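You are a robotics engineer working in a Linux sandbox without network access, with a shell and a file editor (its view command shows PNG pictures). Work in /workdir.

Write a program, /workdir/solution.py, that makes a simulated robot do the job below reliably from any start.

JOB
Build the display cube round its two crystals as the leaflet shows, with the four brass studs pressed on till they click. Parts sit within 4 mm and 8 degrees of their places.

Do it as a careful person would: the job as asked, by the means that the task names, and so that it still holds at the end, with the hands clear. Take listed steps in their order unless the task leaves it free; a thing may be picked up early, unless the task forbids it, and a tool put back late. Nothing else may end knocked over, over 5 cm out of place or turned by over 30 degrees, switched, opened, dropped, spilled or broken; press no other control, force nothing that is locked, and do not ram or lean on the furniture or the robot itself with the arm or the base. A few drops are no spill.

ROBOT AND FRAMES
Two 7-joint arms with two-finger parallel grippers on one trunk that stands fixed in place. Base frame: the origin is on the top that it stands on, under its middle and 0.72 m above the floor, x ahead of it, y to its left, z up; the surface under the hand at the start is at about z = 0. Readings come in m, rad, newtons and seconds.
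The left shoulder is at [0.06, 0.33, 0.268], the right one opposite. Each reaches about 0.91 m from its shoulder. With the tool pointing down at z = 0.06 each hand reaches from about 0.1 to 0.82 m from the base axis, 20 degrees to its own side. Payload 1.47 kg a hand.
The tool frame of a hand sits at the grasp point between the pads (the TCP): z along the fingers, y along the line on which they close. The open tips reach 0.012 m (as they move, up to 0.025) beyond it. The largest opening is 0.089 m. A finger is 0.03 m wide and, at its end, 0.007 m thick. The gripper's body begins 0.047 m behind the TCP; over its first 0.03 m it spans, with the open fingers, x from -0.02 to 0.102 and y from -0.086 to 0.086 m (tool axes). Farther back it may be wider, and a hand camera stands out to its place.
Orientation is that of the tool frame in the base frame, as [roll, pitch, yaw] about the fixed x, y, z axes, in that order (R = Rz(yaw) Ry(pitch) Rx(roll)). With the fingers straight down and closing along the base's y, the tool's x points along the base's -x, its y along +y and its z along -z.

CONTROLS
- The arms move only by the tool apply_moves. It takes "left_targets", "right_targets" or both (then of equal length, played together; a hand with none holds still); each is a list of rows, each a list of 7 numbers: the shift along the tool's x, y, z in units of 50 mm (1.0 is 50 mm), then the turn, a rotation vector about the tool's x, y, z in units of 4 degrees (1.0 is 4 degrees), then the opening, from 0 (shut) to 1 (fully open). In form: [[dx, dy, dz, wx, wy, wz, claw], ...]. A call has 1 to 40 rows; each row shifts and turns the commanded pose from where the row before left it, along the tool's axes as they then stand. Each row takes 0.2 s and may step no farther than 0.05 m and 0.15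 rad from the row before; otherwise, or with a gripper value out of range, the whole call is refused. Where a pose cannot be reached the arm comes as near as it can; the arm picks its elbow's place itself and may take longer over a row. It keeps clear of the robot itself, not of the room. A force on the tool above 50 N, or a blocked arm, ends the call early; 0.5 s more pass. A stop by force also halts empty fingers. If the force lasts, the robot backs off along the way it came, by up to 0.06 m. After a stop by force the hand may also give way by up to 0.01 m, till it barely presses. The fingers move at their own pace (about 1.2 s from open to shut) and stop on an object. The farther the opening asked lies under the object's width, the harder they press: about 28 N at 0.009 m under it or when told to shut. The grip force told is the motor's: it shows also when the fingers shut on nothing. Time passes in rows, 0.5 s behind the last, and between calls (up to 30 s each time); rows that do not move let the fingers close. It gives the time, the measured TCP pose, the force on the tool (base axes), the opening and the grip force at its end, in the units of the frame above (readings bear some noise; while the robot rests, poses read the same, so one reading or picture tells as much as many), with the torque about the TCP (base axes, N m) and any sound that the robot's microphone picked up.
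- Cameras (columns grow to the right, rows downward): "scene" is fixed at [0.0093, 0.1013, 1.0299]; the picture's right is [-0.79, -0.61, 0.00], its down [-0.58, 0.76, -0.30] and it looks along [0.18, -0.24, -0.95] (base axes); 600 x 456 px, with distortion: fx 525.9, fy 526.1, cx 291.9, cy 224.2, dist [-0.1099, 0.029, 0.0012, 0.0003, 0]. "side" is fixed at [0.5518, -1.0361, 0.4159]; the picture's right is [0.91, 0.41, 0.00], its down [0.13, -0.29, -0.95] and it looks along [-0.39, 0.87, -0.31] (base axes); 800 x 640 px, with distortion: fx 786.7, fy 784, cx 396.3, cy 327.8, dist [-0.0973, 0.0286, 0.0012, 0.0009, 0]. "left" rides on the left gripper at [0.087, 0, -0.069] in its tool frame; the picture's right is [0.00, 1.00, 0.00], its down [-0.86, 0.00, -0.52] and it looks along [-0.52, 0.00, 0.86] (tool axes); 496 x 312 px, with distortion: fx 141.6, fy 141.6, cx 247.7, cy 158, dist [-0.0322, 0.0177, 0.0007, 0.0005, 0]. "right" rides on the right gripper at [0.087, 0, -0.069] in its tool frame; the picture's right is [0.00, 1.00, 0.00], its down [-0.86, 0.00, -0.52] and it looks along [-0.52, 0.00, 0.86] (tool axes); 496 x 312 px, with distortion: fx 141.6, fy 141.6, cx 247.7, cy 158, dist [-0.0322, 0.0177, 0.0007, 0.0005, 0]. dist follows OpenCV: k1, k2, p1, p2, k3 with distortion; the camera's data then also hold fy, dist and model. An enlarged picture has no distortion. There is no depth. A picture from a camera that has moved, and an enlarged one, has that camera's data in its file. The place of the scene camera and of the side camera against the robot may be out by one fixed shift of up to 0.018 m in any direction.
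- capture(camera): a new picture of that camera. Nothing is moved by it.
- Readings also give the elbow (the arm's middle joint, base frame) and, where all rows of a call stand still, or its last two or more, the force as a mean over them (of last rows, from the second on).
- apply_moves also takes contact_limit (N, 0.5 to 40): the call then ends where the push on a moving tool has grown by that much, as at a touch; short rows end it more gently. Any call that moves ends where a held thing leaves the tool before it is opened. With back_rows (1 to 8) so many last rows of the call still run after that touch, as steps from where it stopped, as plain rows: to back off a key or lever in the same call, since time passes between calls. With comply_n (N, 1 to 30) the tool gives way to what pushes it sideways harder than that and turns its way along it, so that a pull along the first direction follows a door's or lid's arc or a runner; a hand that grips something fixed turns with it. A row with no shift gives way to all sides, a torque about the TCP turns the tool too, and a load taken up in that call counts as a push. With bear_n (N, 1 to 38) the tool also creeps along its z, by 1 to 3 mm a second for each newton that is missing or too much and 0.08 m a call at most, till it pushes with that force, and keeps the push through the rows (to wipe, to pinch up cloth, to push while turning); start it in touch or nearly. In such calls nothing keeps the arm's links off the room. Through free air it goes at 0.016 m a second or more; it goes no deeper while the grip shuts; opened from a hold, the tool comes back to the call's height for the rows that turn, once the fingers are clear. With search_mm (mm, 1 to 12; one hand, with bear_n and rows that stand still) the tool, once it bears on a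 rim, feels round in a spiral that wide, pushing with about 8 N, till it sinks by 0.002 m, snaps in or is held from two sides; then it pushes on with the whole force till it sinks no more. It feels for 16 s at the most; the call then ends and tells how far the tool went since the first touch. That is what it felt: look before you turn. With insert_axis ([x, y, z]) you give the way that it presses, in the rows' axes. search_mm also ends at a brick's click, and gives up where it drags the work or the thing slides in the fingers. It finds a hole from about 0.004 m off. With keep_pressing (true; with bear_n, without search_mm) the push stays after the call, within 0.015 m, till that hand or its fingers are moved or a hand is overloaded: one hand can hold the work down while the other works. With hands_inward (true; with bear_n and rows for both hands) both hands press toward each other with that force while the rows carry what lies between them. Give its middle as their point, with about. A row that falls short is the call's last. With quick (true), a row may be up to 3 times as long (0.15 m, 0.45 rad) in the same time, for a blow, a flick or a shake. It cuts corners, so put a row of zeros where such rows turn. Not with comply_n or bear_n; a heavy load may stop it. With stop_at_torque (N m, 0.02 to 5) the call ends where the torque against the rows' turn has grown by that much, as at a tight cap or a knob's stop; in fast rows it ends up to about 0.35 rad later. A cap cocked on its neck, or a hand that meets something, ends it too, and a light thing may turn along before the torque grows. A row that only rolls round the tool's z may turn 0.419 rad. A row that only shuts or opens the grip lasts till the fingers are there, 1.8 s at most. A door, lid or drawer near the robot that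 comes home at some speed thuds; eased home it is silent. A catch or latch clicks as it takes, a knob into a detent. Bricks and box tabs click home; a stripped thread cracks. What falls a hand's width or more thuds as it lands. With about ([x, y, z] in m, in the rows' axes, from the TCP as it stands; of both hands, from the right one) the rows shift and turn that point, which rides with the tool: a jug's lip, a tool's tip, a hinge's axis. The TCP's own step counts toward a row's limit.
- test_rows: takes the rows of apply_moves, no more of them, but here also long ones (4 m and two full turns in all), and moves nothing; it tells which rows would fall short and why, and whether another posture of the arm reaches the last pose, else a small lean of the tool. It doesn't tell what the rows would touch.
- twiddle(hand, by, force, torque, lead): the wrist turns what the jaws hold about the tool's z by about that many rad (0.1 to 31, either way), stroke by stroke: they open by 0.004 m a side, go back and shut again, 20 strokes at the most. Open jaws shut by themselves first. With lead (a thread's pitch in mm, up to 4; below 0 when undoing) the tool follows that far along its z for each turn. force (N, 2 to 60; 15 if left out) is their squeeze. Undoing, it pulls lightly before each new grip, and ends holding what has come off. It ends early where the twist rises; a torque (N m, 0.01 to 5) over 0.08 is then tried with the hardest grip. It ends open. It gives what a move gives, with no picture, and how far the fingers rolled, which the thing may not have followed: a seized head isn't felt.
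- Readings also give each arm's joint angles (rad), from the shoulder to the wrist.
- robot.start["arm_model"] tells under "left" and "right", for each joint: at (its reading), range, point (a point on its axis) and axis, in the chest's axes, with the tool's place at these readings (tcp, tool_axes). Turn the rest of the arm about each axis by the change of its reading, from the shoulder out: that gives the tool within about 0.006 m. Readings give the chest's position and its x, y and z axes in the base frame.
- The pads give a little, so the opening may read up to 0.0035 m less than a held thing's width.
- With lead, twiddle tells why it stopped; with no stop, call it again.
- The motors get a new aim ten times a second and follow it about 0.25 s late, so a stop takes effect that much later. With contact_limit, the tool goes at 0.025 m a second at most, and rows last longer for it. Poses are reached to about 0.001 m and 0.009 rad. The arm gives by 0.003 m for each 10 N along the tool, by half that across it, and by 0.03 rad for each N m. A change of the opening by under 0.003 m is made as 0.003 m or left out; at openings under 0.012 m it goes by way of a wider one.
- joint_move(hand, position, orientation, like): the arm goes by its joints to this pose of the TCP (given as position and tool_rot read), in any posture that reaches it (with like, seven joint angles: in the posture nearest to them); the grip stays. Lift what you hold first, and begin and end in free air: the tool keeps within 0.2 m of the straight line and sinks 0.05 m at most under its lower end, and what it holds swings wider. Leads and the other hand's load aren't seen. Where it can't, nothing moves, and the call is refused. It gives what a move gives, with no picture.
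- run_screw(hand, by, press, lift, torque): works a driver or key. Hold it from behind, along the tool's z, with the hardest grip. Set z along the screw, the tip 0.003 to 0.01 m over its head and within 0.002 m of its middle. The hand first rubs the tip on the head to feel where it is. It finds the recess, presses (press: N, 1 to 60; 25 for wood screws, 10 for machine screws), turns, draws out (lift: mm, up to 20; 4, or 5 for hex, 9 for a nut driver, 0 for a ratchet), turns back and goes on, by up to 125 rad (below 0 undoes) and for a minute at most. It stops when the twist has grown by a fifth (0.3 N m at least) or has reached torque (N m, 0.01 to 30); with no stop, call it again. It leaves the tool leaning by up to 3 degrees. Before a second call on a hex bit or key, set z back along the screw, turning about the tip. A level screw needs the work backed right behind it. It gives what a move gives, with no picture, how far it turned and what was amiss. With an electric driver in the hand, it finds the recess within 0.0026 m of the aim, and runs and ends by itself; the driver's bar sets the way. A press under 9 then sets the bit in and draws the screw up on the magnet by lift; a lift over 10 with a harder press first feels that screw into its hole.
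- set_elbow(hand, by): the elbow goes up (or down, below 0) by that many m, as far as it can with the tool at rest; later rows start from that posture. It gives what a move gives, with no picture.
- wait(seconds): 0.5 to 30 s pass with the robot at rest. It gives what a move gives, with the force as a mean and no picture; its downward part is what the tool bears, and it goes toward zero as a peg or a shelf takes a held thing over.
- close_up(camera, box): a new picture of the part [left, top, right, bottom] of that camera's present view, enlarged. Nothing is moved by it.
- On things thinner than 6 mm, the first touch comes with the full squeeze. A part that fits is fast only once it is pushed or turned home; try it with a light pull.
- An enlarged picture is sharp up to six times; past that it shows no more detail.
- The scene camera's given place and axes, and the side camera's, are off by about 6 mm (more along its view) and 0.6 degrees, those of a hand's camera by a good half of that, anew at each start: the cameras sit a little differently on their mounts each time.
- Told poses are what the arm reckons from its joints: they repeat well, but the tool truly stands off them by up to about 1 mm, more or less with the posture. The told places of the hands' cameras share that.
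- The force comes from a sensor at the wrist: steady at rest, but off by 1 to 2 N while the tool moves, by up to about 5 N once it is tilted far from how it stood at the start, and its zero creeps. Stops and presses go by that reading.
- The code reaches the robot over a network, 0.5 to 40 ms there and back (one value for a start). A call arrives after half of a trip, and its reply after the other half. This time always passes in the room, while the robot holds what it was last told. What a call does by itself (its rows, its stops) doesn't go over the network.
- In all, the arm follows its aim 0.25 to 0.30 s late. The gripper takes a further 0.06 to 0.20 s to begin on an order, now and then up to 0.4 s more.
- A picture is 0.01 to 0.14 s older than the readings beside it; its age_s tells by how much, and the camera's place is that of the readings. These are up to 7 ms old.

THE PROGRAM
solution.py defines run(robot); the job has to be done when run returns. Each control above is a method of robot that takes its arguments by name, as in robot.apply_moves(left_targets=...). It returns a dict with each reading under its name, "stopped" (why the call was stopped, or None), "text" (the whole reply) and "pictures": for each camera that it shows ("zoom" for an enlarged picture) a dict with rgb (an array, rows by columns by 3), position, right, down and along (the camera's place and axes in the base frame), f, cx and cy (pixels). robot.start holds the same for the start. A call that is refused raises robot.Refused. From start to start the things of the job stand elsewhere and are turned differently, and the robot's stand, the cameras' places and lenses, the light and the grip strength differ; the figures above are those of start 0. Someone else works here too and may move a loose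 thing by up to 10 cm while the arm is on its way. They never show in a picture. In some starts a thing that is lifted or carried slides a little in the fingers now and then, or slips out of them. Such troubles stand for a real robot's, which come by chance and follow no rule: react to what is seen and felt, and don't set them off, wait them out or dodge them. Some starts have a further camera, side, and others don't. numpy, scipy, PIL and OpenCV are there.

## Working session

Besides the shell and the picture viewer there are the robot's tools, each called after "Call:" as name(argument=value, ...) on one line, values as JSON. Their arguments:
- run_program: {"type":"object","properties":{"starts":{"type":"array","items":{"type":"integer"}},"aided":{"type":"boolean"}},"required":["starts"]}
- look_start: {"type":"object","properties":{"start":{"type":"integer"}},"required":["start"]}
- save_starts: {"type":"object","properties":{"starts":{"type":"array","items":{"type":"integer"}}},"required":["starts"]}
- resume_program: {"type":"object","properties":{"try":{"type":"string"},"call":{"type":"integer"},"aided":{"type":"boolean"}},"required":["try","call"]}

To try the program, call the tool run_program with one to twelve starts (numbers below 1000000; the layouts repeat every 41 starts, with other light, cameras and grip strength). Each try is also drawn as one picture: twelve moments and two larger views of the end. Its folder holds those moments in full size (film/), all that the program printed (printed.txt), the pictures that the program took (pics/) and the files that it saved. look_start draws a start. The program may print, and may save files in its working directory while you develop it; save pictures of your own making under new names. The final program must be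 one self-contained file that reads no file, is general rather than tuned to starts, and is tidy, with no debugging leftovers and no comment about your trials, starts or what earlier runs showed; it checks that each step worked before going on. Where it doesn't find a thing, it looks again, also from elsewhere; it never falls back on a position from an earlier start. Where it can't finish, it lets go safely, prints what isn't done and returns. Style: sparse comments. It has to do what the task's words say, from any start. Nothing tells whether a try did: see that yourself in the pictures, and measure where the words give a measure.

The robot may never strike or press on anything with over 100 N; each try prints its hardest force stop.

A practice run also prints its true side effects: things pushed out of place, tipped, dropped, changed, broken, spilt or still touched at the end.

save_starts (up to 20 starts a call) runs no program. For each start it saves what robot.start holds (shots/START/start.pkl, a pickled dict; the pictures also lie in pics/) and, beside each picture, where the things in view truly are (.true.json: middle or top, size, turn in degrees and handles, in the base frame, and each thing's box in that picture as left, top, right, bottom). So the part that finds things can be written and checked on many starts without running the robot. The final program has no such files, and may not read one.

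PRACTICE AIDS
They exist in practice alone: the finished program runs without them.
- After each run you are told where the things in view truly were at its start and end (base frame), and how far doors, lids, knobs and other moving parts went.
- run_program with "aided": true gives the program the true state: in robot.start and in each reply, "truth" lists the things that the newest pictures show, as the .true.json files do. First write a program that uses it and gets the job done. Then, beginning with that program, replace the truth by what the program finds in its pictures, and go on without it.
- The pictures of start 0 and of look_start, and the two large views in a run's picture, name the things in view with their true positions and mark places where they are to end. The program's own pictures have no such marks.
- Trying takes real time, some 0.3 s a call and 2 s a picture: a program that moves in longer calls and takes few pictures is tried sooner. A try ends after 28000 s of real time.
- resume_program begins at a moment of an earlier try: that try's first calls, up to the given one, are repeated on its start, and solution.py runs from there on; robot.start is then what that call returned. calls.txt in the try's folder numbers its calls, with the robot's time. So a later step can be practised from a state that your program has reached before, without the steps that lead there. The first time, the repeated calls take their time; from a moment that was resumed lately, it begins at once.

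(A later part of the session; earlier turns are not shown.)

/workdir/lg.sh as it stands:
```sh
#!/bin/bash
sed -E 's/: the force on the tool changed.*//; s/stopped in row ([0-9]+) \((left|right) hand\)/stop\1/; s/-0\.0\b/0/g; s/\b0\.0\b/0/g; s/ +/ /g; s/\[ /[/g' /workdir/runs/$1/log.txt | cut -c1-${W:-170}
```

```bash
cd /workdir && W=170 ./lg.sh 031_start119 | grep -n "" | sed -n '255,300p' | cut -c1-150; ls runs/031_start119 | grep -E "clip|side" | head -40 | tr '\n' ' '; cat mos.py; cat src/e_parts.py
```

```text
255: at [-3.3 -0.7 11.5 | 0.1 -0.2 0.1] [0.4 0.4 0.5] 0.0128
256: load -1.7 0.83 0.0128 
257: at [-3.3 -0.7 11.5 | 0.1 -0.2 0.1] [0.4 0.4 0.5] 0.0128
258: bear [0.5 1. 14.7] [0.6 -0.5 4.7]
259: bear [0.5 1.3 14.6] [0.2 -0.5 7.6]
260: at [-1.3 -0.1 11.6 | -0.2 0.1 0.1] [0.2 0.1 7.6] 0.0128
261: load -1.7 0.83 0.0128 
262: at [-1.3 -0.1 11.6 | -0.2 0.1 0.1] [0.2 0.1 7.6] 0.0128
263: at [0.2 -1.2 11.5 | 0 0.2 0.5] [-0.6 0.6 7.8] 0.0128
264: load -1.7 0.81 0.0128 
265: at [0.2 -1.2 11.5 | 0 0.2 0.5] [-0.6 0.6 7.8] 0.0128
266: MISSED
267: load -1.7 0.8 0.0128 
268: load -1.7 0.8 0.0128 
269: measure side pane [-79.9 0.4 18.1 | 0 -1.4 179.8] 0.52 
270: at [3.0 -0.6 11.7 | -0.1 0.3 -0.4] [0.3 0.3 0.6] 0.0128
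271: load -1.7 0.8 0.0128 
272: at [3.0 -0.6 11.7 | -0.1 0.3 -0.4] [0.3 0.3 0.6] 0.0128
273: bear [0.2 -0.5 14.6] [0.5 -0.4 4.5]
274: bear [0.1 -0.5 14.6] [0.1 -0.2 7.2]
275: at [2.2 -0.3 11.6 | 0.1 0 -0.4] [0.2 0.2 6.9] 0.0128
276: load -1.7 0.8 0.0128 
277: at [2.2 -0.3 11.6 | 0.1 0 -0.4] [0.2 0.2 6.9] 0.0128
278: at [2.4 -2.2 11.4 | 0.1 -0.1 -1.2] [-2.4 1.1 9. ] 0.0128
279: load -1.7 0.78 0.0128 
280: at [2.4 -2.2 11.4 | 0.1 -0.1 -1.2] [-2.4 1.1 9. ] 0.0128
281: MISSED
282:TROUBLE the clip doesn't go in
283: load -1.5 0.57 0.0128 
284: set down [0 0.2 2.5 | 0 0 0.1] [-0.2 0.5 0.4] stop7
285:pick clip 0 right 0 0.0132 0.016 [] 633.8
286: sight clip [276.0 68.0 0 | 0 0 54.5] off [-1.2 -0.4 0 | 0 0 1.2] 0.7 0.62 
287: gap 0.0128 [-0.6 0.9 -0.3] [0.1 0 -0.2 | -0.2 0.1 0.2] None
288: grip [-1.2 0 0 | 0 0 0] 0.6 
289: lifted 0.0128 [-0.5 0.7 -0.5] None
290: measure plinth [0.6 0.4 0 | 0 0 0] 0.81 
291: load 0 0.88 0.0128 
292: load 0 0.88 0.0128 
293: measure side pane [-79.3 0.4 18.0 | 0 -0.7 179.6] 0.6 
294: at [0.2 -0.3 0.1 | 0 0 0.3] [-0.1 0.6 0.1] 0.0128
295: at [0.2 -0.3 0.1 | 0 0 0.3] [-0.1 0.6 0.1] 0.0128
296: bear [-0.1 -0.1 3. ] [1.1 -1. 4.2]
297: bear [-0.3 -0. 3.1] [1. -0.9 4.1]
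298: bear [-0.3 -1.1 3.1] [0.9 -0.5 4. ]
299: bear [0.1 -0.3 3. ] [0.1 -0.2 4.5]
300: bear [-0.8 0.2 2.9] [-0.9 0.3 8.1]
s040_sight_side_pane.jpg s041_grip_side_pane.jpg s043_load_side_pane.jpg s044_foot_side_pane.jpg s046_measure_side_pane.jpg s049_sight_side_pane.jpg s050_grip_side_pane.jpg s052_load_side_pane.jpg s053_foot_side_pane.jpg s055_measure_side_pane.jpg s058_sight_clip.jpg s059_grip_clip.jpg s061_load_clip.jpg s062_load_clip.jpg s063_measure_side_pane.jpg s064_load_clip.jpg s065_load_clip.jpg s066_load_clip.jpg s067_load_clip.jpg s068_load_clip.jpg s069_measure_side_pane.jpg s070_load_clip.jpg s071_load_clip.jpg s072_load_clip.jpg s073_load_clip.jpg s074_load_clip.jpg s075_measure_side_pane.jpg s076_load_clip.jpg s077_load_clip.jpg s078_load_clip.jpg s079_load_clip.jpg s080_load_clip.jpg s081_measure_side_pane.jpg s082_load_clip.jpg s083_load_clip.jpg s084_load_clip.jpg s085_load_clip.jpg s086_load_clip.jpg s087_measure_side_pane.jpg s088_load_clip.jpg import cv2,glob,numpy as np,sys
def mos(files,cols,out='/tmp/m.png',w=None):
    ims=[cv2.imread(f) if isinstance(f,str) else f for f in files]
    if w: ims=[cv2.resize(i,(w,int(i.shape[0]*w/i.shape[1])),interpolation=cv2.INTER_AREA) for i in ims]
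    H=max(i.shape[0] for i in ims);W=max(i.shape[1] for i in ims)
    rows=(len(ims)+cols-1)//cols
    M=np.zeros((rows*H,cols*W,3),np.uint8)
    for k,i in enumerate(ims):
        M[k//cols*H:k//cols*H+i.shape[0],k%cols*W:k%cols*W+i.shape[1]]=i
    cv2.imwrite(out,M)
if __name__=='__main__':
    mos(sys.argv[3:],int(sys.argv[1]),w=int(sys.argv[2]) or None)


# ---------------------------------------------------------------- the kit

FLOOR, RIM = .018, .04  # heights of the plinth's top and of its channels
RING_X, RING_Y = .031, -.008
SIDE_X, BACK_Y, TAB_Y = .0782, .0555, .032
GLASS, PANE_HEIGHT, MIRROR_HEIGHT = .005, .1, .112
CLIP_BODY, CLIP_TOP = .016, .03
RACK_FLOOR = .01
SLOTS = [flat(0, .1, np.pi / 2, RACK_FLOOR), flat(-.04, -.05, 0, RACK_FLOOR), flat(.04, -.05, 0, RACK_FLOOR)]
LEAFLET = frame((0, -.0955, 0), rot([1.08, 0, 0]))  # its face: x across, y up the page


def plinth_shape():
    slab = brick(.199, .135, 0, FLOOR)
    channels = [brick(.012, .0976, FLOOR, RIM, x=x) for x in (-SIDE_X, SIDE_X)]
    channels.append(brick(.1366, .012, FLOOR, RIM, y=BACK_Y))
    edges = slab.edges("any", lowest=1)[:4] + [e for c in channels for e in loop(c.rings[1], "bright")]
    for x in (-RING_X, RING_X):
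        edges += loop(circle(.0172, .0251, x, RING_Y), "bright") + loop(circle(.0135, .0251, x, RING_Y), "bright", -1)
    return Shape(channels + [slab], edges, .0031)


def crystal_shape(cue, *profile):
    body = turned(*profile)
    return Shape([body, turned((.0125, 0), (.0125, .009))], body.edges(cue, lowest=1), .002)


def stud_shape():
    body = turned((.00615, 0), (.008, .0021), (.008, .011), (.0055, .0157))
    return Shape([body], body.edges("warm") + loop(body.rings[-1], "any"), .0012)


def clip_shape():
    body = brick(.0132, .02, 0, CLIP_BODY)
    pin = turned((.0025, CLIP_BODY), (.0025, .026), (.0008, CLIP_TOP))
    return Shape([body, pin], body.edges("any", lowest=1) + loop(body.rings[1], "any") + pin.edges("any", lowest=3)
                 + loop(circle(.0008, CLIP_TOP, n=8), "any"), .001)


def pane_shape(length, height, tabs_at=()):
    tabs = [Solid(oblong(GLASS, .012, height, y=y), oblong(GLASS, .012, .1076, y=y), oblong(.003, .01, .1088, y=y))
            for y in tabs_at]
    pane = brick(GLASS, length, .024, height)
    edges = [e for tab in tabs for e in tab.edges("teal", lowest=1)] + loop(pane.rings[1], "teal")
    return Shape(tabs, edges + pane.edges("teal", lowest=2), .002, [pane]) if tabs else Shape([pane], edges, .0025)


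def foot_shape(kind):
    pane = brick(GLASS, kind.body[0][1], 0, MIRROR_HEIGHT if kind is MIRROR else PANE_HEIGHT)
    return Shape([pane], pane.edges("teal"), .004, least=12)


def top_shape():
    pane, knob = brick(.188, .104, 0, GLASS), turned((.008, GLASS), (.01, .01), (.01, .025), (.008, .027))
    edges = pane.edges("teal") + loop(knob.rings[-1], "any")
    edges += [e for x in (-.078, .078) for y in (-TAB_Y, TAB_Y) for e in loop(circle(.0061, GLASS, x, y), "bright", -1)]
    return Shape([knob], edges, .004, [pane])


def rack_shape():
    board = brick(.19, .26, 0, RACK_FLOOR)
    rims = [put(T, oblong(GLASS, *size)) for T, size in zip(SLOTS, ((.13, MIRROR_HEIGHT), *[(.09, PANE_HEIGHT)] * 2))]
    return Shape([board], board.edges("warm") + [e for rim in rims for e in loop(rim, "teal")], .006)


def leaflet_shape():
    page, normal = put(LEAFLET, oblong(.421, .299, 0, y=.1495)), LEAFLET[:3, 2]
    edges = [(a, b, normal, normal, np.cross(b - a, normal), False, "any") for a, b in zip(page, np.roll(page, -1, 0))]
    return Shape([], edges, .012, [Solid(oblong(.42, .193, 0), oblong(.42, .01, .265, y=.05))])


class Kind:
    """body: boxes as size x, size y, from z, to z, rounding; depth: how far the part sinks into its place."""

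    def __init__(self, name, shape, body, count=1, depth=0.0, grips=(), spare_grips=()):
        self.name, self.shape, self.body, self.count = name, shape, body, count
        self.depth, self.grips, self.spare_grips = depth, grips, spare_grips
        self.height = max(b[3] for b in body)
        self.radius = max(np.hypot(b[0] / 2 - b[4], b[1] / 2 - b[4]) + b[4] for b in body)
        self.round = body[0][4] > 0
        self.upright_pane = self.height > .1 > self.radius
        self.lift = max(self.height + (.035 if self.upright_pane else .015), .06)
        self.tilts = (0, .25, -.25, .5) if self.upright_pane else (0, .2, -.2)
        self.base, self.forms, self.lean = self, [self], 0.0

    def may_lie(self, cue, middle, rests, marks=()):
        """Adds the ways in which it rests after a fall (lean and roll, in degrees), as kinds with the foot toward x."""
        body, *others = self.shape.solids
        edges = [*body.edges(cue, not self.round), *(e for solid in others for e in solid.edges("any")), *marks]
        for lean, roll in np.radians(rests):
            R = rot([0, -lean, 0]) @ rz(roll)
            T = frame((middle * np.sin(lean), 0, -(self.shape.corners @ R[2]).min()), R)
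            shape = Shape([solid.tipped(T) for solid in self.shape.solids], tipped(T, edges), .0012)
            (x, y, z), inverted = np.abs(shape.corners).max(0), lean > 3
            grip = Grip(None if inverted else ALONG, 2 * y, .0015, put(T, middle * UP)[2], middle < .01)
            form = Kind(self.name, shape, [(2 * x, 2 * y, 0, z, y * inverted)], grips=[grip])
            form.base, form.lean, form.lift = self, lean, self.lift
            self.forms.append(form)

    def balls(self):
        grids = [np.meshgrid(*[np.linspace(a, b, int((b - a) / .02) + 2)
                               for a, b in ((-x / 2 + r / 2, x / 2 - r / 2), (-y / 2 + r / 2, y / 2 - r / 2),
                                            (z0 + .004, z1))], [.0085]) for x, y, z0, z1, r in self.body]
        return np.vstack([np.stack(g, -1).reshape(-1, 4) for g in grids])


# The hand's yaw on the part (None for any), the part's width there, heights of the finger tips and the grip's middle,
# whether that is always at the fingers' far corner, and how far a tilted hand stays short of the part's middle.
Grip = namedtuple("Grip", "yaw width tips hold corner short", defaults=[False, 0.0])
ACROSS, ALONG = np.pi / 2, 0.0

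PLINTH = Kind("plinth", plinth_shape(), [(.2, .136, 0, FLOOR, 0)])
CUBE = Kind("cube", PLINTH.shape, [(.188, .124, 0, .16, 0)])
RACK = Kind("rack", rack_shape(), [(.19, .26, 0, RACK_FLOOR, 0)])
SHEET = Kind("leaflet", leaflet_shape(), [(.42, .193, 0, .265, 0)])
TALL = Kind("tall crystal", crystal_shape("purple", (.01285, .009), (.0144, .0306), (.0122, .0514), (.001, .0697)),
            [(.029, .029, 0, .07, .0145)], 1, .007, [Grip(None, .0285, .016, .033)])
SQUAT = Kind("squat crystal", crystal_shape("warm", (.012, .0093), (.0188, .0212), (.0187, .0315), (.009, .0426)),
             [(.038, .038, 0, .043, .019)], 1, .007, [Grip(None, .0375, .013, .028)])
MIRROR = Kind("mirror", pane_shape(.13, MIRROR_HEIGHT), [(GLASS, .13, 0, MIRROR_HEIGHT, 0)], 1, .02,
              [Grip(ACROSS, GLASS, .076, .096)])
SIDE = Kind("side pane", pane_shape(.09, PANE_HEIGHT, (-TAB_Y, TAB_Y)), [(GLASS, .09, 0, .109, 0)], 2, .022,
            [Grip(ACROSS, GLASS, .066, .086)])
CLIP = Kind("clip", clip_shape(), [(.0132, .02, 0, CLIP_BODY, 0), (.005, .005, 0, CLIP_TOP, .0025)], 4, .009,
            [Grip(ACROSS, .0132, .003, .01), Grip(ALONG, .02, .003, .01)],
            [Grip(None, .005, .018, .024), *[Grip(ACROSS, .0132, .003, .01, short=d) for d in (.008, .011)]])
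TOP = Kind("top pane", top_shape(), [(.188, .104, 0, GLASS, 0), (.02, .02, 0, .027, .01)], 1, .014,
           [Grip(ACROSS, .022, .008, .018)], [Grip(None, .022, .008, .018)])
STUD = Kind("stud", stud_shape(), [(.016, .016, 0, .016, .008)], 4, .009, [Grip(None, .016, .0025, .009)])
TALL.may_lie("purple", .033, [(86, 0), (96, 0)])
SQUAT.may_lie("warm", .026, [(73, 0), (90, 0), (131, 0), (180, 0)])
CLIP.may_lie("any", .008, [(90, 0), (90, 90)])
STUD.may_lie("warm", .0065, [(49, 0), (90, 0), (118, 0), (180, 0)],
             loop(circle(.0055, .0157), "any") + tipped(nudge(np.pi * np.eye(6)[3]), loop(circle(.0033, 0), "bright", -1)))


class Part:
    def __init__(self, kind, pose):
        self.kind, self.pose = kind, pose
        self.placed = False

    @property
    def at(self):
        return self.pose[:3, 3]

    def corners(self):
        return put(self.pose, self.kind.shape.corners)

    def blocks(self):
        T = self.pose
        if self.kind is SHEET:
            return [block(T @ LEAFLET, (0, .14, -.076), (.43, .33, .16))]
        blocks = [block(T, (0, 0, (z0 + z1) / 2), (x, y, z1 - z0), r) for x, y, z0, z1, r in self.kind.body]
        if self.kind is PLINTH:
            blocks += [block(T, (x, 0, RIM / 2), (.012, .097, RIM)) for x in (-SIDE_X, SIDE_X)]
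            blocks += [block(T, (0, BACK_Y, RIM / 2), (.136, .012, RIM))]
            blocks += [drum(T @ flat(x, RING_Y), 0, .025, .0172) for x in (-RING_X, RING_X)]
        if self.kind is RACK:
            blocks += [block(T @ slot, (0, 0, 0), (.019, y, .036)) for slot, y in zip(SLOTS, (.146, .106, .106))]
        return blocks


def grasp(grip, yaw, tilt):
    """The tool's pose in the part's frame; a tilted hand takes a low part nearer to the fingers' lower corner."""
    R = down(yaw, tilt)
    aside = .009 * (1 if grip.corner else np.clip(tilt / .5, -1, 1) * (grip.hold - grip.tips < .014))
    back = (grip.hold - grip.tips - (.015 - abs(aside)) * np.sin(abs(tilt))) / np.cos(tilt)
    middle = grip.hold * UP - grip.short * unit(R[:, 2] * [1, 1, 0]) * (tilt != 0)
    return frame(middle - R @ vec(-aside, 0, tip_of(grip.width) - back), R)
```

```bash
cd /workdir/runs/031_start119 && python ../../mos.py 3 430 s058*.jpg s059*.jpg s061*.jpg s063*.jpg s064*.jpg s066*.jpg; W=170 ../../lg.sh 031_start119 | grep -n "" | sed -n '100,126p' | cut -c1-150
```

```text
100: bear [0.2 0.9 4.4] [0.2 0.3 0.2]
101: bear [-0.1 0.9 3.2] [0.5 0.2 0.1]
102: bear [0.2 1.1 2.1] [0.1 0.1 0.2]
103: bear [0.1 1. 0.9] [0.2 0.4 0.2]
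104: bear [-0.1 0.5 0.2] [1.1 0.6 3.1]
105: bear [0. 0.7 0.2] [-0.8 0.3 6.3]
106: at [-0.3 -0.2 0.2 | 0 -0.2 0.3] [-1. 0.7 5.6] 0.0048
107: measure side pane [-77.7 0.3 18.0 | 0 0.2 -179.7] 0.78 
108: measure plinth [-0.4 0.1 0 | 0 0 0] 0.94 
109: inspect [0 -0.4 0 | 0 0 -0.1] 0.91 [0 -0.3 0.7 | 0.1 -0.2 -0.1] 0.92
110:pick side pane 0 left -0.65 0.005 0.007 [] 290.7
111: sight side pane [212.3 323.2 10.0 | 0 -0.3 -92.7] off [0.5 0 0 | 0 -0.3 0.5] 0.81 0.82 
112: gap 0.0051 [-0.5 0.9 -0.1] [0.1 -0.4 -0.1 | 0 0.2 0.1] None
113: grip [-0.4 0 0 | 0 0 0] 0.62 
114: lifted 0.0051 [-0.3 0.4 -1. ] None
115: measure plinth [0.1 -0.2 0 | 0 0 0] 0.89 
116: load 0 0.94 0.0051 
117: foot [0.6 -0.7 0 | 0 0 0] 1.0 
118: measure plinth [0.5 0.2 0 | 0 0 0] 0.74 
119: bear [-0.2 0.1 0.2] [-0.5 1. 5.4]
120: bear [-0.2 -0. 0.2] [-0.7 0.9 5.2]
121: bear [-0.1 0.3 0.2] [-0.1 0. 5. ]
122: at [-0.1 -0.2 0.2 | 0 -0.1 -0.1] [-0.2 0.2 4.3] 0.0051
123: measure side pane [78.4 0.2 18.0 | 0 0.1 180.0] 0.9 
124: measure plinth [-0.7 0.1 0 | 0 0 0] 0.8 
125: inspect [0 1.0 0 | 0 0.4 -0.1] 0.64 [-0.1 1.2 1.9 | 0.5 -0.4 0] 0.72
126:pick clip 0 left 0.2 0.0132 0.016 [] 344.4
```

View /tmp/m.png

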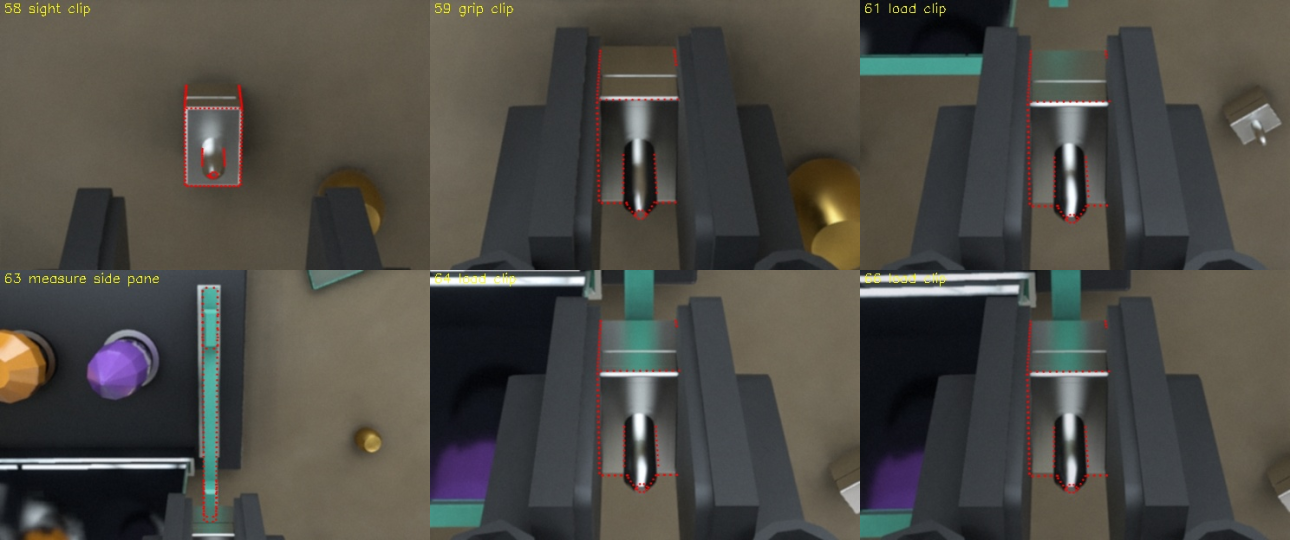

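```bash
cd /workdir && W=170 ./lg.sh 031_start113 | grep -n "" | sed -n '/pick tall/,/pick mirror/p' | cut -c1-160 | grep -v " bear"; W=170 ./lg.sh 031_start109 | grep -B14 -A14 MISSED | cut -c1-150;  W=170 ./lg.sh 031_start115 | grep -B14 -A10 MISSED | cut -c1-150; cat src/f_world.py
```

```text
26:pick tall crystal 0 right 0 0.0285 0.016 [] 92.9
27: sight tall crystal [413.3 -88.0 0 | 0 0 0] off [-0.9 1.6 0 | 0 0 0] 0.46 0.59 
28: gap 0.0285 [0.4 -0.5 0.1] [0.4 -0.1 0.4 | 0 0.1 0] None
29: grip [-0.5 -0.6 0 | 0 0 0] 0.24 
30: lifted 0.0285 [0.3 -0.4 -0.8] None
31: measure plinth [0.1 0.5 0 | 0 0 0] 0.97 
32: load 0 0.51 0.0285 
33: load 0 0.38 0.0285 
34: measure plinth [0.3 -0.4 0 | 0 0 0.1] 0.9 
35: at [0.2 0.4 4.4 | 0.1 0.1 0.1] [0.1 -0.7 0. ] 0.0285
36: load 0 0.37 0.0285 
37: at [0.2 0.4 4.4 | 0.1 0.1 0.1] [0.1 -0.7 0. ] 0.0285
44: at [-0.2 1.0 0.1 | -0.2 0.1 0.1] [0.1 0. 6.4] 0.0285
45: at [-0.2 1.0 0.1 | -0.2 0.1 0.1] [0.1 0. 6.4] 0.0285
46: at [-0.2 1.0 0.1 | -0.2 0.1 0.1] [0.1 0. 6.4] 0.0285
47: at [-0.2 1.0 0.1 | -0.2 0.1 0.1] [0.1 0. 6.4] 0.0285
48: measure tall crystal [-30.7 -6.9 17.8 | 0.2 0.2 -89.9] 0.81 
49:pick squat crystal 0 left 0 0.0375 0.016 [] 143.6
50: sight squat crystal [483.0 334.0 0 | 0 0 0] off [0.5 -2.5 0 | 0 0 0] 0.59 0.79 
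51: gap 0.0375 [0.3 -0.2 0.7] [-0.6 -0.3 -0.2 | 0.2 0.2 0.2] None
52: grip [-0.4 1.1 0 | 0 0 0] 0.58 
53: lifted 0.0375 [0.3 -0.2 -0.8] None
54:TROUBLE the squat crystal can't be brought to its place
55: load 0 0.69 0.0375 
56: set down [-0.2 -0.4 0 | -0.1 -0.1 0.1] [0.2 0. 0.4] stop12
57:pick squat crystal 0 right 0 0.0375 0.016 [] 181.4
58: sight squat crystal [360.1 -29.7 0 | 0 0 150.1] off [1.2 0 0 | 0 0 0] 0.69 0.79 
59: gap 0.0375 [0.2 -0.5 0.4] [-0.4 -0.1 0.4 | 0.1 0.2 0.1] None
60: grip [-0.1 0.9 0 | 0 0 0] 0.57 
61: lifted 0.0375 [0.4 -0.4 -0.8] None
62: measure plinth [-0.4 -0.3 0 | 0 0 0] 0.97 
63: load 0 0.84 0.0375 
64: load 0 0.83 0.0375 
65: measure plinth [-0.3 -0.2 0 | 0 0 0] 0.89 
66: at [0 -0.2 4.8 | -0.1 -0.1 -0.1] [0.1 -1. 0. ] 0.0375
67: load 0 0.7 0.0375 
68: at [0 -0.2 4.8 | -0.1 -0.1 -0.1] [0.1 -1. 0. ] 0.0375
74: at [-0.3 1.0 0 | 0.1 0.1 -0.1] [0.2 -0.3 6.6] 0.0375
75: at [-0.3 1.0 0 | 0.1 0.1 -0.1] [0.2 -0.3 6.6] 0.0375
76: at [-0.3 1.0 0 | 0.1 0.1 -0.1] [0.2 -0.3 6.6] 0.0375
77: at [-0.3 1.0 0 | 0.1 0.1 -0.1] [0.2 -0.3 6.6] 0.0375
78: measure squat crystal [31.4 -6.9 18.9 | 0.5 0.1 -90.1] 0.81 
79:pick mirror 0 left 0 0.005 0.016 [] 225.7
 load 0 0.74 0.0128 
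 load 0 0.77 0.0128 
 measure side pane [78.2 0.4 18.0 | 0 0.4 0.1] 0.94 
 at [0.1 -0.2 8.9 | -0.1 -0.1 0.1] [-0.1 -0.2 1.1] 0.0128
 load 0 0.78 0.0128 
 at [0.1 -0.2 8.9 | -0.1 -0.1 0.1] [-0.1 -0.2 1.1] 0.0128
 bear [0.3 -0.2 11.8] [0. -0.1 2.5]
 bear [0.2 -0.3 11.7] [-0.3 -0.1 8. ]
 at [-0.4 -0.1 8.7 | 0.2 0.2 -0.1] [-0.1 -0.2 8.4] 0.0128
 load 0 0.77 0.0128 
 at [-0.4 -0.1 8.7 | 0.2 0.2 -0.1] [-0.1 -0.2 8.4] 0.0128
 at [-2.6 -0.4 8.7 | -0.2 0.2 -1.0] [0.8 0.3 8.6] 0.0128
 load 0 0.77 0.0128 
 at [-2.6 -0.4 8.7 | -0.2 0.2 -1.0] [0.8 0.3 8.6] 0.0128
 MISSED
 load 0 0.76 0.0128 
 load 0 0.77 0.0128 
 measure side pane [78.1 0.4 18.0 | 0 0.2 0] 0.95 
 at [-0.2 -0.1 8.8 | 0.1 -0.2 0.6] [0. 0.2 1. ] 0.0128
 load 0 0.78 0.0128 
 at [-0.2 -0.1 8.8 | 0.1 -0.2 0.6] [0. 0.2 1. ] 0.0128
 bear [-0.3 -0.2 11.8] [0.8 0.1 3.2]
 bear [0.1 -0.2 11.6] [0.7 0.1 8.2]
 at [-0.3 -0.2 8.6 | -0.1 0.2 0] [0.4 0.1 8.4] 0.0128
 load 0 0.78 0.0128 
 at [-0.3 -0.2 8.6 | -0.1 0.2 0] [0.4 0.1 8.4] 0.0128
 at [-2.7 -0.6 8.8 | 0 -0.1 -0.5] [0.6 0.4 8.4] 0.0128
 load 0 0.76 0.0128 
 at [-2.7 -0.6 8.8 | 0 -0.1 -0.5] [0.6 0.4 8.4] 0.0128
 MISSED
 load 0 0.77 0.0128 
 load 0 0.77 0.0128 
 measure side pane [78.1 0.4 18.0 | 0 0.3 0] 0.94 
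 at [0.6 -0.8 8.9 | 0.1 0 0.6] [0.2 0.2 1. ] 0.0128
 load 0 0.77 0.0128 
 at [0.6 -0.8 8.9 | 0.1 0 0.6] [0.2 0.2 1. ] 0.0128
 bear [0.1 -0.8 11.8] [-0.9 0.3 3.3]
 bear [-0.1 -1. 11.8] [0.2 0.3 5.6]
 at [-0.9 -1.1 8.8 | 0.1 -0.1 0] [0.2 0.2 5.7] 0.0128
 load 0 0.76 0.0128 
 at [-0.9 -1.1 8.8 | 0.1 -0.1 0] [0.2 0.2 5.7] 0.0128
 at [-2.0 -3.0 8.8 | 0.3 0.2 -0.4] [-2.3 0.2 8.9] 0.0128
 load 0 0.76 0.0128 
 at [-2.0 -3.0 8.8 | 0.3 0.2 -0.4] [-2.3 0.2 8.9] 0.0128
 MISSED
 load 0 0.75 0.0128 
 load 0 0.77 0.0128 
 measure side pane [78.1 0.4 18.0 | 0 0.3 0.2] 0.79 
 at [0.3 1.3 7.2 | -0.2 -0.3 0] [-0.7 0.1 0.9] 0.0128
 load 0 0.77 0.0128 
 at [0.3 1.3 7.2 | -0.2 -0.3 0] [-0.7 0.1 0.9] 0.0128
 bear [-0.2 0.3 9.4] [-1.8 -0.4 2.1]
 bear [-0.3 -0.1 9.3] [-2.2 -0.7 3.5]
 bear [-1.1 -0.5 8. ] [-0.3 -0.4 0.2]
 bear [-1.2 -0.3 7. ] [0. -0.3 0.2]
 bear [-1.1 -0.4 5.7] [-0.2 -0.1 0.3]
 bear [-0.9 -0.4 4.1] [-0.2 -0.2 0.3]
 bear [-0.9 -0.4 2.8] [-0.5 -0.2 0.7]
 bear [-0.9 -0.3 2.7] [-1.3 -0.3 3.5]
 load 0 0.79 0.0128 
 load 0 0.78 0.0128 
 measure side pane [78.1 -0.4 18.0 | 0 -0.2 0.2] 0.86 
 at [-0.6 0.2 8.8 | -0.2 -0.1 -0.2] [0.1 0.7 0.4] 0.0128
 load 0 0.78 0.0128 
 at [-0.6 0.2 8.8 | -0.2 -0.1 -0.2] [0.1 0.7 0.4] 0.0128
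 bear [-0.4 -0.1 11.8] [0.1 0.3 3.4]
 bear [-0.5 -0.2 11.7] [0.1 0.4 6.6]
 at [0.5 0.3 8.7 | 0 -0.1 -0.2] [0.2 0.7 6.2] 0.0128
 load 0 0.77 0.0128 
 at [0.5 0.3 8.7 | 0 -0.1 -0.2] [0.2 0.7 6.2] 0.0128
 at [-1.8 -0.4 8.6 | 0.2 0.1 -0.7] [-0.1 1.4 7.6] 0.0128
 load 0 0.78 0.0128 
 at [-1.8 -0.4 8.6 | 0.2 0.1 -0.7] [-0.1 1.4 7.6] 0.0128
 MISSED
 load 0 0.78 0.0128 
 load 0 0.78 0.0128 
 measure side pane [77.9 -0.4 18.0 | 0 0 0.3] 0.79 
 at [-0.1 -0.6 8.7 | 0 0.1 1.1] [0. 0.6 0.1] 0.0128
 load 0 0.78 0.0128 
 at [-0.1 -0.6 8.7 | 0 0.1 1.1] [0. 0.6 0.1] 0.0128
 bear [-0.4 -0.9 11.7] [0.1 1. 3.6]
 bear [-0.2 -0.1 11.8] [0. 0.1 5.5]
 bear [-0.2 -0.5 11.7] [0.2 1. 6.4]
 bear [-0.3 -0.5 11.7] [0.1 0.9 6.5]
 at [0.2 0.2 8.7 | 0 0.1 -0.2] [0.2 1.2 6.2] 0.0128
 load 0 0.78 0.0128 
 at [0.2 0.2 8.7 | 0 0.1 -0.2] [0.2 1.2 6.2] 0.0128
 at [0.1 2.9 8.9 | -0.1 -0.1 -0.8] [0.4 1.4 7.6] 0.0128
 load 0 0.77 0.0128 
 at [0.1 2.9 8.9 | -0.1 -0.1 -0.8] [0.4 1.4 7.6] 0.0128
 MISSED
 load 0 0.79 0.0128 
 load 0 0.77 0.0128 
 measure side pane [78.0 -0.4 18.0 | 0 0 0.5] 0.68 
 at [-0.2 0.7 8.6 | 0 -0.1 0.6] [0. 0.4 0.1] 0.0128
 load 0 0.77 0.0128 
 at [-0.2 0.7 8.6 | 0 -0.1 0.6] [0. 0.4 0.1] 0.0128
 bear [-0. -1. 11.5] [0. 0.4 3.8]
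 bear [-0.5 -2.1 6.7] [-0.1 -0.1 0.1]
 bear [-0.1 -1.6 2.6] [-0.2 -0.7 2.9]
 bear [-0. -1.4 2.5] [-0.9 -3.2 10.3]


# ---------------------------------------------------------------- the work place

# tool: the tool in the part's frame; away: the straight way out from there; posture: the arm at that way's far end.
Way = namedtuple("Way", "cost arm grip yaw tilt tool away opening posture")
ROOMY, TIGHT, AWKWARD = range(3)  # how little room a plan makes do with
STEEP = (0, .2, -.2, .35, -.35, .5, -.5, .65, -.65, .8, .95, 1.1)


class Bench:
    """The robot, the things round it, and the ways to reach them."""

    def __init__(self, robot):
        self.robot = robot
        self.arms = left, right = [Arm(robot, name) for name in HANDS]
        left.other, right.other = right, left
        shoulders = [arm.kin.shoulder for arm in self.arms]
        left.stand = right.stand = self.stand = stand_blocks(shoulders)
        left.guard = right.guard = guard_balls(shoulders)
        self.parts, self.lost, self.builders = [], [], []
        self.rng = np.random.default_rng(0)

    def every(self, kind):
        return [p for p in self.parts if p.kind.base is kind]

    def the(self, kind):
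        return next(iter(self.every(kind)), None)

    def holder(self, part):
        return next((arm for arm in self.arms if arm.load and arm.load.part is part), None)

    def shift(self, part, pose):
        """Notes a part's new pose; what is built on the plinth goes along with that."""
        change, part.pose = pose @ inv(part.pose), pose
        for p in self.parts if part.kind is PLINTH else ():
            p.pose = change @ p.pose if p.placed else p.pose

    def blinds(self, view, posture=None):
        """The robot as balls that may hide things from this camera."""
        balls = [[.006 - .224 * z, 0, .1 + z, .034] for z in np.arange(0, .7, .03)]
        balls += [[-.14, 0, .8, .09], [0, 0, .02, .056], [0, 0, .07, .05]]
        balls += [[x, 0, .1, .036] for x in (-.07, -.035, .03, .055)]
        for arm in self.arms:
            x, y, _ = arm.kin.shoulder
            balls += [[x, y, z, .051] for z in np.arange(.02, .17, .02)] + [[x - .065, y, .025, .04]]
            balls += [[*at, .014] for at in circle(.051, 0, x, y, n=16)]
            balls += list((arm.body(posture)[:len(LINK)] if arm is view.arm else arm.body()) + [0, 0, 0, .008])
            if arm.load:
                load, T = arm.load.part.kind.balls(), view.tool if arm is view.arm else arm.T
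                balls += list(np.c_[put(T @ arm.load.pose, load[:, :3]), load[:, 3] + .005])
        balls = np.array(balls)
        return balls[norm(balls[:, :3] - view.T[:3, 3]) > balls[:, 3] + .01]

    def walls(self):
        """Bounds the work place, which lies before the leaflet: what is behind and beside it is kept clear of."""
        blocks = [block(frame(), (-1.35, 0, 0), (2, 6, 4))]
        if self.the(SHEET) is None:
            return blocks + [block(frame(), (1.6, 0, 0), (2, 6, 4)), block(frame(), (0, 1.47, 0), (6, 2, 4))]
        T = self.the(SHEET).pose
        left = min(-.6, put(inv(T), self.arms[0].kin.shoulder)[0] - .14)
        return blocks + [block(T, (0, 1.1, 0), (6, 2, 4)), block(T, (left - 1, 0, 0), (2, 6, 4)),
                         block(T, (1.66, 0, 0), (2, 3, .32)), block(T, (1.55, 0, 0), (2, .26, .62))]

    def obstacles(self, without=None, above=0.0):
        blocks = [b for p in self.parts if p is not without and not self.holder(p) for b in p.blocks()] + self.walls()
        return [b for b in blocks if inv(b[0])[2, 3] + np.abs(b[0][:3, 2]) @ b[1] > above]

    def resting(self, arm):
        """A folded posture, turned as far out of the other arm's way as the room allows."""
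        q = np.tile(vec(0, -.5, 0, 1.9, 0, 1.74, 0), (9, 1))
        q[:, 0] = np.linspace(-1.2, .4, 9)
        space = Space(arm, self.obstacles(), MAX_GAP, alone=True)
        return q[np.argmax(np.minimum(space.room(q), .012))]

    def way(self, arm, part, pose, grip, yaws, tilt, level=ROOMY):
        """The best way for this hand to come in on the part standing at pose, or None."""
        if norm(pose[:2, 3] - arm.kin.shoulder[:2]) > .9:
            return None
        things, other = self.obstacles(part, pose[2, 3] + grip.tips - .001), self.resting(arm.other)
        tools = np.array([grasp(grip, yaw, tilt) for yaw in yaws])
        allowed = arm.allows(pose @ tools)
        for slack in ([.016], [.009], [.007] + [.046] * (part.kind is STUD))[level]:
            opening = grip.width + slack
            space = Space(arm, things, opening, margin=.004 if level == ROOMY else .0015, other=other)
            if slack > .02:  # fingers that come in wide may shut a little way into a guarded zone
                for gap in (grip.width, grip.width + slack / 2):
                    shut = Space(arm, things, gap, margin=0)
                    shut.guard = arm.guard - [0, 0, 0, .006]
                    allowed &= shut.hand_room(pose @ tools) > 0
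            free = np.flatnonzero((space.hand_room(pose @ tools) > 0) & allowed)
            for i, q, cost in space.postures(pose @ tools[free], arm.q)[:10]:
                goal = pose @ tools[free[i]]
                slanted = [-goal[:3, 2]] if abs(tilt) > .25 and pose[2, 3] < .005 else []
                for direction in [UP] + slanted:
                    away = part.kind.lift * direction
                    outside = space.slide(q, moved(goal, away))
                    if outside is not None and all(np.abs(outside - bad).max() > .3 for bad in arm.shunned):
                        return Way(cost, arm, grip, yaws[free[i]], tilt, tools[free[i]], away, opening, outside)
        return None

    @staticmethod
    def yaws(yaw, level=ROOMY):
        return np.linspace(0, 2 * np.pi, (12, 36, 72)[level], False) if yaw is None else [yaw, yaw + np.pi]

    def carry_plan(self, part, target, arms, level, relay=False):
        """The best way to pick the part such that the same grip can also set it down at target."""
        kind, best, price = part.kind, None, np.inf
        for tilt in STEEP if relay or level == AWKWARD else kind.tilts:
            for arm in arms:
                for rank, grip in enumerate([*kind.grips, *(kind.spare_grips if relay else ())]):
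                    extra = 2 * abs(tilt) + .5 * rank
                    pick = extra + .4 < price and self.way(arm, part, part.pose, grip, self.yaws(grip.yaw, level),
                                                           tilt, level)
                    if not pick or pick.cost + extra + .2 > price:
                        continue
                    place = self.way(arm, part, target, grip, self.yaws(None if relay else grip.yaw), tilt,
                                     min(level, TIGHT))
                    if place and pick.cost + place.cost + extra < price:
                        best, price = pick, pick.cost + place.cost + extra
        return best

    def free_spots(self, part):
        """Open places on the table, first those that a hand can come to in the most ways."""
        x, y = np.meshgrid(np.arange(-.42, .48, .02), np.arange(-.5, -.14, .02))
        spots = put(self.the(SHEET).pose, np.c_[x.ravel(), y.ravel(), np.full(x.size, .004)])
        things = self.obstacles(part)
        room = np.min([distance(b, spots) for b in things + self.stand], 0) - part.kind.radius
        folded = np.min([norm(spots[:, :2] - at) for at in ([0, 0], *[a.kin.shoulder[:2] for a in self.arms])], 0)
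        worth = np.minimum(room, .06) + .3 * np.minimum(folded, .22) - .05 * norm(spots - self.the(PLINTH).at)
        chosen = []
        for k in np.argsort(-worth):
            if room[k] > .02 and len(chosen) < 12 and all(norm(spots[k] - spots[c]) > .05 for c in chosen):
                chosen.append(k)
        turns = [down(yaw, tilt) for yaw in self.yaws(None)[::2] for tilt in (-.3, 0, .5, .9)]
        spaces = [Space(arm, things, .05, other=self.resting(arm.other)) for arm in self.builders]
        for k in chosen:
            goals = [frame(spots[k] + .03 * UP, R) for R in turns]
            ways = {i for space in spaces for i, _, _ in space.postures(goals, self.resting(self.arms[0]))}
            worth[k] += .15 * len(ways) / len(turns)
        return [flat(*spots[k, :2]) for k in sorted(chosen, key=lambda k: -worth[k])[:6]]

    def in_reach(self, part, level):
        return any(self.way(arm, part, part.pose, grip, self.yaws(grip.yaw, level), tilt, level)
                   for tilt in STEEP for arm in self.arms for grip in [*part.kind.grips, *part.kind.spare_grips])

    def relay_plan(self, part, target, level):
        """For a part that no one grip can bring to its place: a way to pick it, and a spot to take it from anew."""
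        home = part.pose
        for spot in self.free_spots(part) if self.in_reach(part, level) else ():
            part.pose = spot
            onward = self.carry_plan(part, target, self.builders, level)
            part.pose = home
            pick = onward and self.carry_plan(part, spot, self.arms, level, relay=True)
            if pick:
                return pick, spot
        return None, None

    def plan(self, parts, target):
        """One of the parts, a way to pick it, and the spot where it must first be set down, if any."""
        for level in (ROOMY, TIGHT, AWKWARD):
            for part in parts:
                pick = self.carry_plan(part, target, self.builders, level)
                if pick:
                    return part, pick, None
            for part in parts:
                pick, spot = (None, None) if part.kind.upright_pane else self.relay_plan(part, target, level)
                if pick:
                    return part, pick, spot
        raise OutOfReach(parts[0])

    def shift_plan(self, part, spots):
        """The part, a way to pick it, and one of the spots to take it to."""
        for level in (ROOMY, TIGHT, AWKWARD):
            for spot in spots:
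                pick = self.carry_plan(part, spot, self.arms, level, relay=True)
                if pick:
                    return part, pick, spot
        raise OutOfReach(part)

    def turn_plan(self, part):
        """A way to pick a fallen part, and a spot and tilt of the hand at which it will be nearer to upright."""
        (grip,), spots = part.kind.grips, self.free_spots(part)
        tilts = np.linspace(0 if grip.corner else -.42, 1.08, 7)
        turns = {(a, np.clip(b - a, -part.kind.lean, part.kind.lean)) for a in tilts for b in tilts if a != b}
        for start, turn in sorted(turns, key=lambda t: (-round(abs(t[1]), 3), t[1] < 0, abs(t[0]))):
            for level, arm in [(level, arm) for level in (ROOMY, TIGHT, AWKWARD) for arm in self.builders]:
                yaws = self.yaws(None, level) if part.kind.round else [np.pi * (turn < 0)]
                pick = self.way(arm, part, part.pose, grip, yaws, start, level)
                for spot in spots[:3] if pick else ():
                    if self.way(arm, part, spot, grip, self.yaws(None), start + turn):
                        return part, pick, spot, start + turn
        raise OutOfReach(part)

    def shove_plan(self, part):
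        """A stroke of the shut fingertips that pushes a part toward the open: arm, posture above it, start and end."""
        others, radius = self.obstacles(part, part.at[2] + .002), part.kind.radius
        trails = part.at + circle(1, 0, n=16)[:, None] * np.linspace(0, .07, 8)[:, None]
        low, high = (np.min([distance(b, trails + z * UP) for b in others + self.stand], 0) for z in (.008, .08))
        worth = np.minimum(low, .04) + np.minimum(high, .12)
        worth[np.minimum.accumulate(low, 1) < min(low[0, 0], radius) - .001] = 0
        gains = worth[:, 2:] - worth[0, 0] - .1 * norm(trails[:, 2:] - part.at)
        turns = [down(yaw, tilt) for tilt in STEEP for yaw in self.yaws(None, TIGHT)]
        tools = np.array([frame(.003 * UP - R @ fingertip(R), R) for R in turns])
        for aside, k in product((0, .005, -.005), np.argsort(-gains.max(1))[:np.sum(gains.max(1) > 0)]):
            end = trails[k, 2 + gains[k].argmax()]
            heading = unit(end - part.at)
            points = np.linspace(part.at - (radius + .018) * heading, end - .018 * heading, 6)
            strokes = np.array([frame(p + aside * np.cross(UP, heading)) @ tools for p in points])
            askew = np.abs(np.sin(2 * np.arcsin((tools[:, :3, 1] @ heading).clip(-1, 1))))
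            for arm in self.arms:
                before, during = (Space(arm, things, 0, margin=.0015, other=self.resting(arm.other))
                                  for things in (others + part.blocks(), others))
                room = np.min([before.hand_room(strokes[0]), *map(during.hand_room, strokes)], 0)
                free = np.flatnonzero((room > 0) & arm.allows(strokes[0]))
                free = free[np.argsort(askew[free] + lean_of(-tools[free].T))[:30]]
                for i, q, _ in sorted(before.postures(strokes[0, free], arm.q), key=lambda f: f[2] + .05 * f[0])[:10]:
                    start, stop = strokes[[0, -1], free[i]]
                    above, there = before.slide(q, moved(start, .06 * UP)), during.slide(q, stop)
                    if above is not None and there is not None and during.slide(there, moved(stop, .06 * UP)) is not None:
                        return arm, above, start, stop, end
        return None
```

```bash
cd /workdir && for d in runs/*; do [ -f $d/log.txt ] && awk -v d=$d '/INJECT/{inj=1} /^pick/{inj=0} /DROPPED/{if(!inj) print d, $0}' $d/log.txt; done | sed 's/the held thing.*//' | cut -c1-130; ls -d runs/*/ | wc -l
```

```text
runs/012_start2   DROPPED [418.5 169.5 212.3 | -179.7 0.1 -94.3] 
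runs/017_start2   DROPPED clip [288.8 -227.1 180.5 | 180.0 11.4 -60.2] stopped (left hand): 
runs/023_start7   DROPPED squat crystal [303.1 67.5 80.3 | -179.7 0.1 90.1] None
runs/025_start2   DROPPED side pane [271.6 219.4 174.5 | 179.9 0.2 175.0] stopped in row 7 (right hand): 
runs/025_start7   DROPPED squat crystal [421.8 169.3 97.3 | -180.0 -0.2 -0.1] stopped in row 5 (right hand): 
runs/027_start17   DROPPED clip [438.9 411.4 92.5 | 180.0 20.0 30.1] stopped (left hand): 
runs/027_start24   DROPPED stud [445.9 279.9 74.1 | -180.0 28.3 -114.9] stopped in row 5 (left hand): 
runs/027_start28   DROPPED clip [419.3 176.0 88.4 | 179.9 0.0 -149.1] stopped in row 6 (left hand): 
runs/027_start28   DROPPED clip [182.1 -23.0 160.7 | -179.9 0.1 -157.2] None
runs/028_start53   DROPPED side pane [314.6 334.3 354.6 | -165.5 26.7 52.6] stopped (left hand): 
runs/028_start59   DROPPED clip [291.5 75.8 117.2 | -179.5 0.6 78.7] stopped (left hand): 
runs/028_start62   DROPPED squat crystal [392.3 -104.0 97.6 | -180.0 0.1 -60.1] stopped in row 6 (left hand): 
runs/028_start62   DROPPED clip [291.9 -281.6 89.9 | -179.9 11.6 58.6] stopped in row 5 (left hand): 
runs/029_start62   DROPPED tall crystal [190.9 -128.5 126.3 | -179.9 -0.1 161.1] stopped in row 2 (left hand): 
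runs/029_start71   DROPPED clip [199.9 -278.1 83.2 | 179.8 20.2 77.2] stopped in row 6 (left hand): 
runs/029_start71   DROPPED top pane [428.7 -180.1 191.6 | -179.9 -1.0 -55.9] stopped (left hand): 
runs/029_start77   DROPPED clip [408.6 157.0 88.8 | 180.0 11.5 1.0] stopped in row 6 (left hand): 
runs/030_start14   DROPPED side pane [239.0 314.8 171.3 | -179.9 0.1 -10.4] stopped in row 7 (right hand): 
runs/030_start14   DROPPED clip [260.0 -212.1 80.4 | 180.0 0.1 158.5] stopped in row 6 (left hand): 
runs/030_start14   DROPPED clip [347.8 -109.8 153.2 | 179.5 -1.2 -38.9] stopped (left hand): 
runs/030_start17   DROPPED stud [158.8 69.5 85.3 | -179.7 -0.2 60.0] stopped in row 6 (right hand): 
runs/031_start116   DROPPED clip [444.9 -280.8 88.4 | -179.9 0.1 89.3] stopped in row 6 (right hand): 
runs/031_start119   DROPPED clip [-7.9 -232.6 174.4 | -155.4 15.9 129.0] stopped (left hand): 
runs/031_start120   DROPPED stud [436.8 16.9 90.2 | -180.0 11.5 -60.0] stopped in row 5 (right hand): 
93
```

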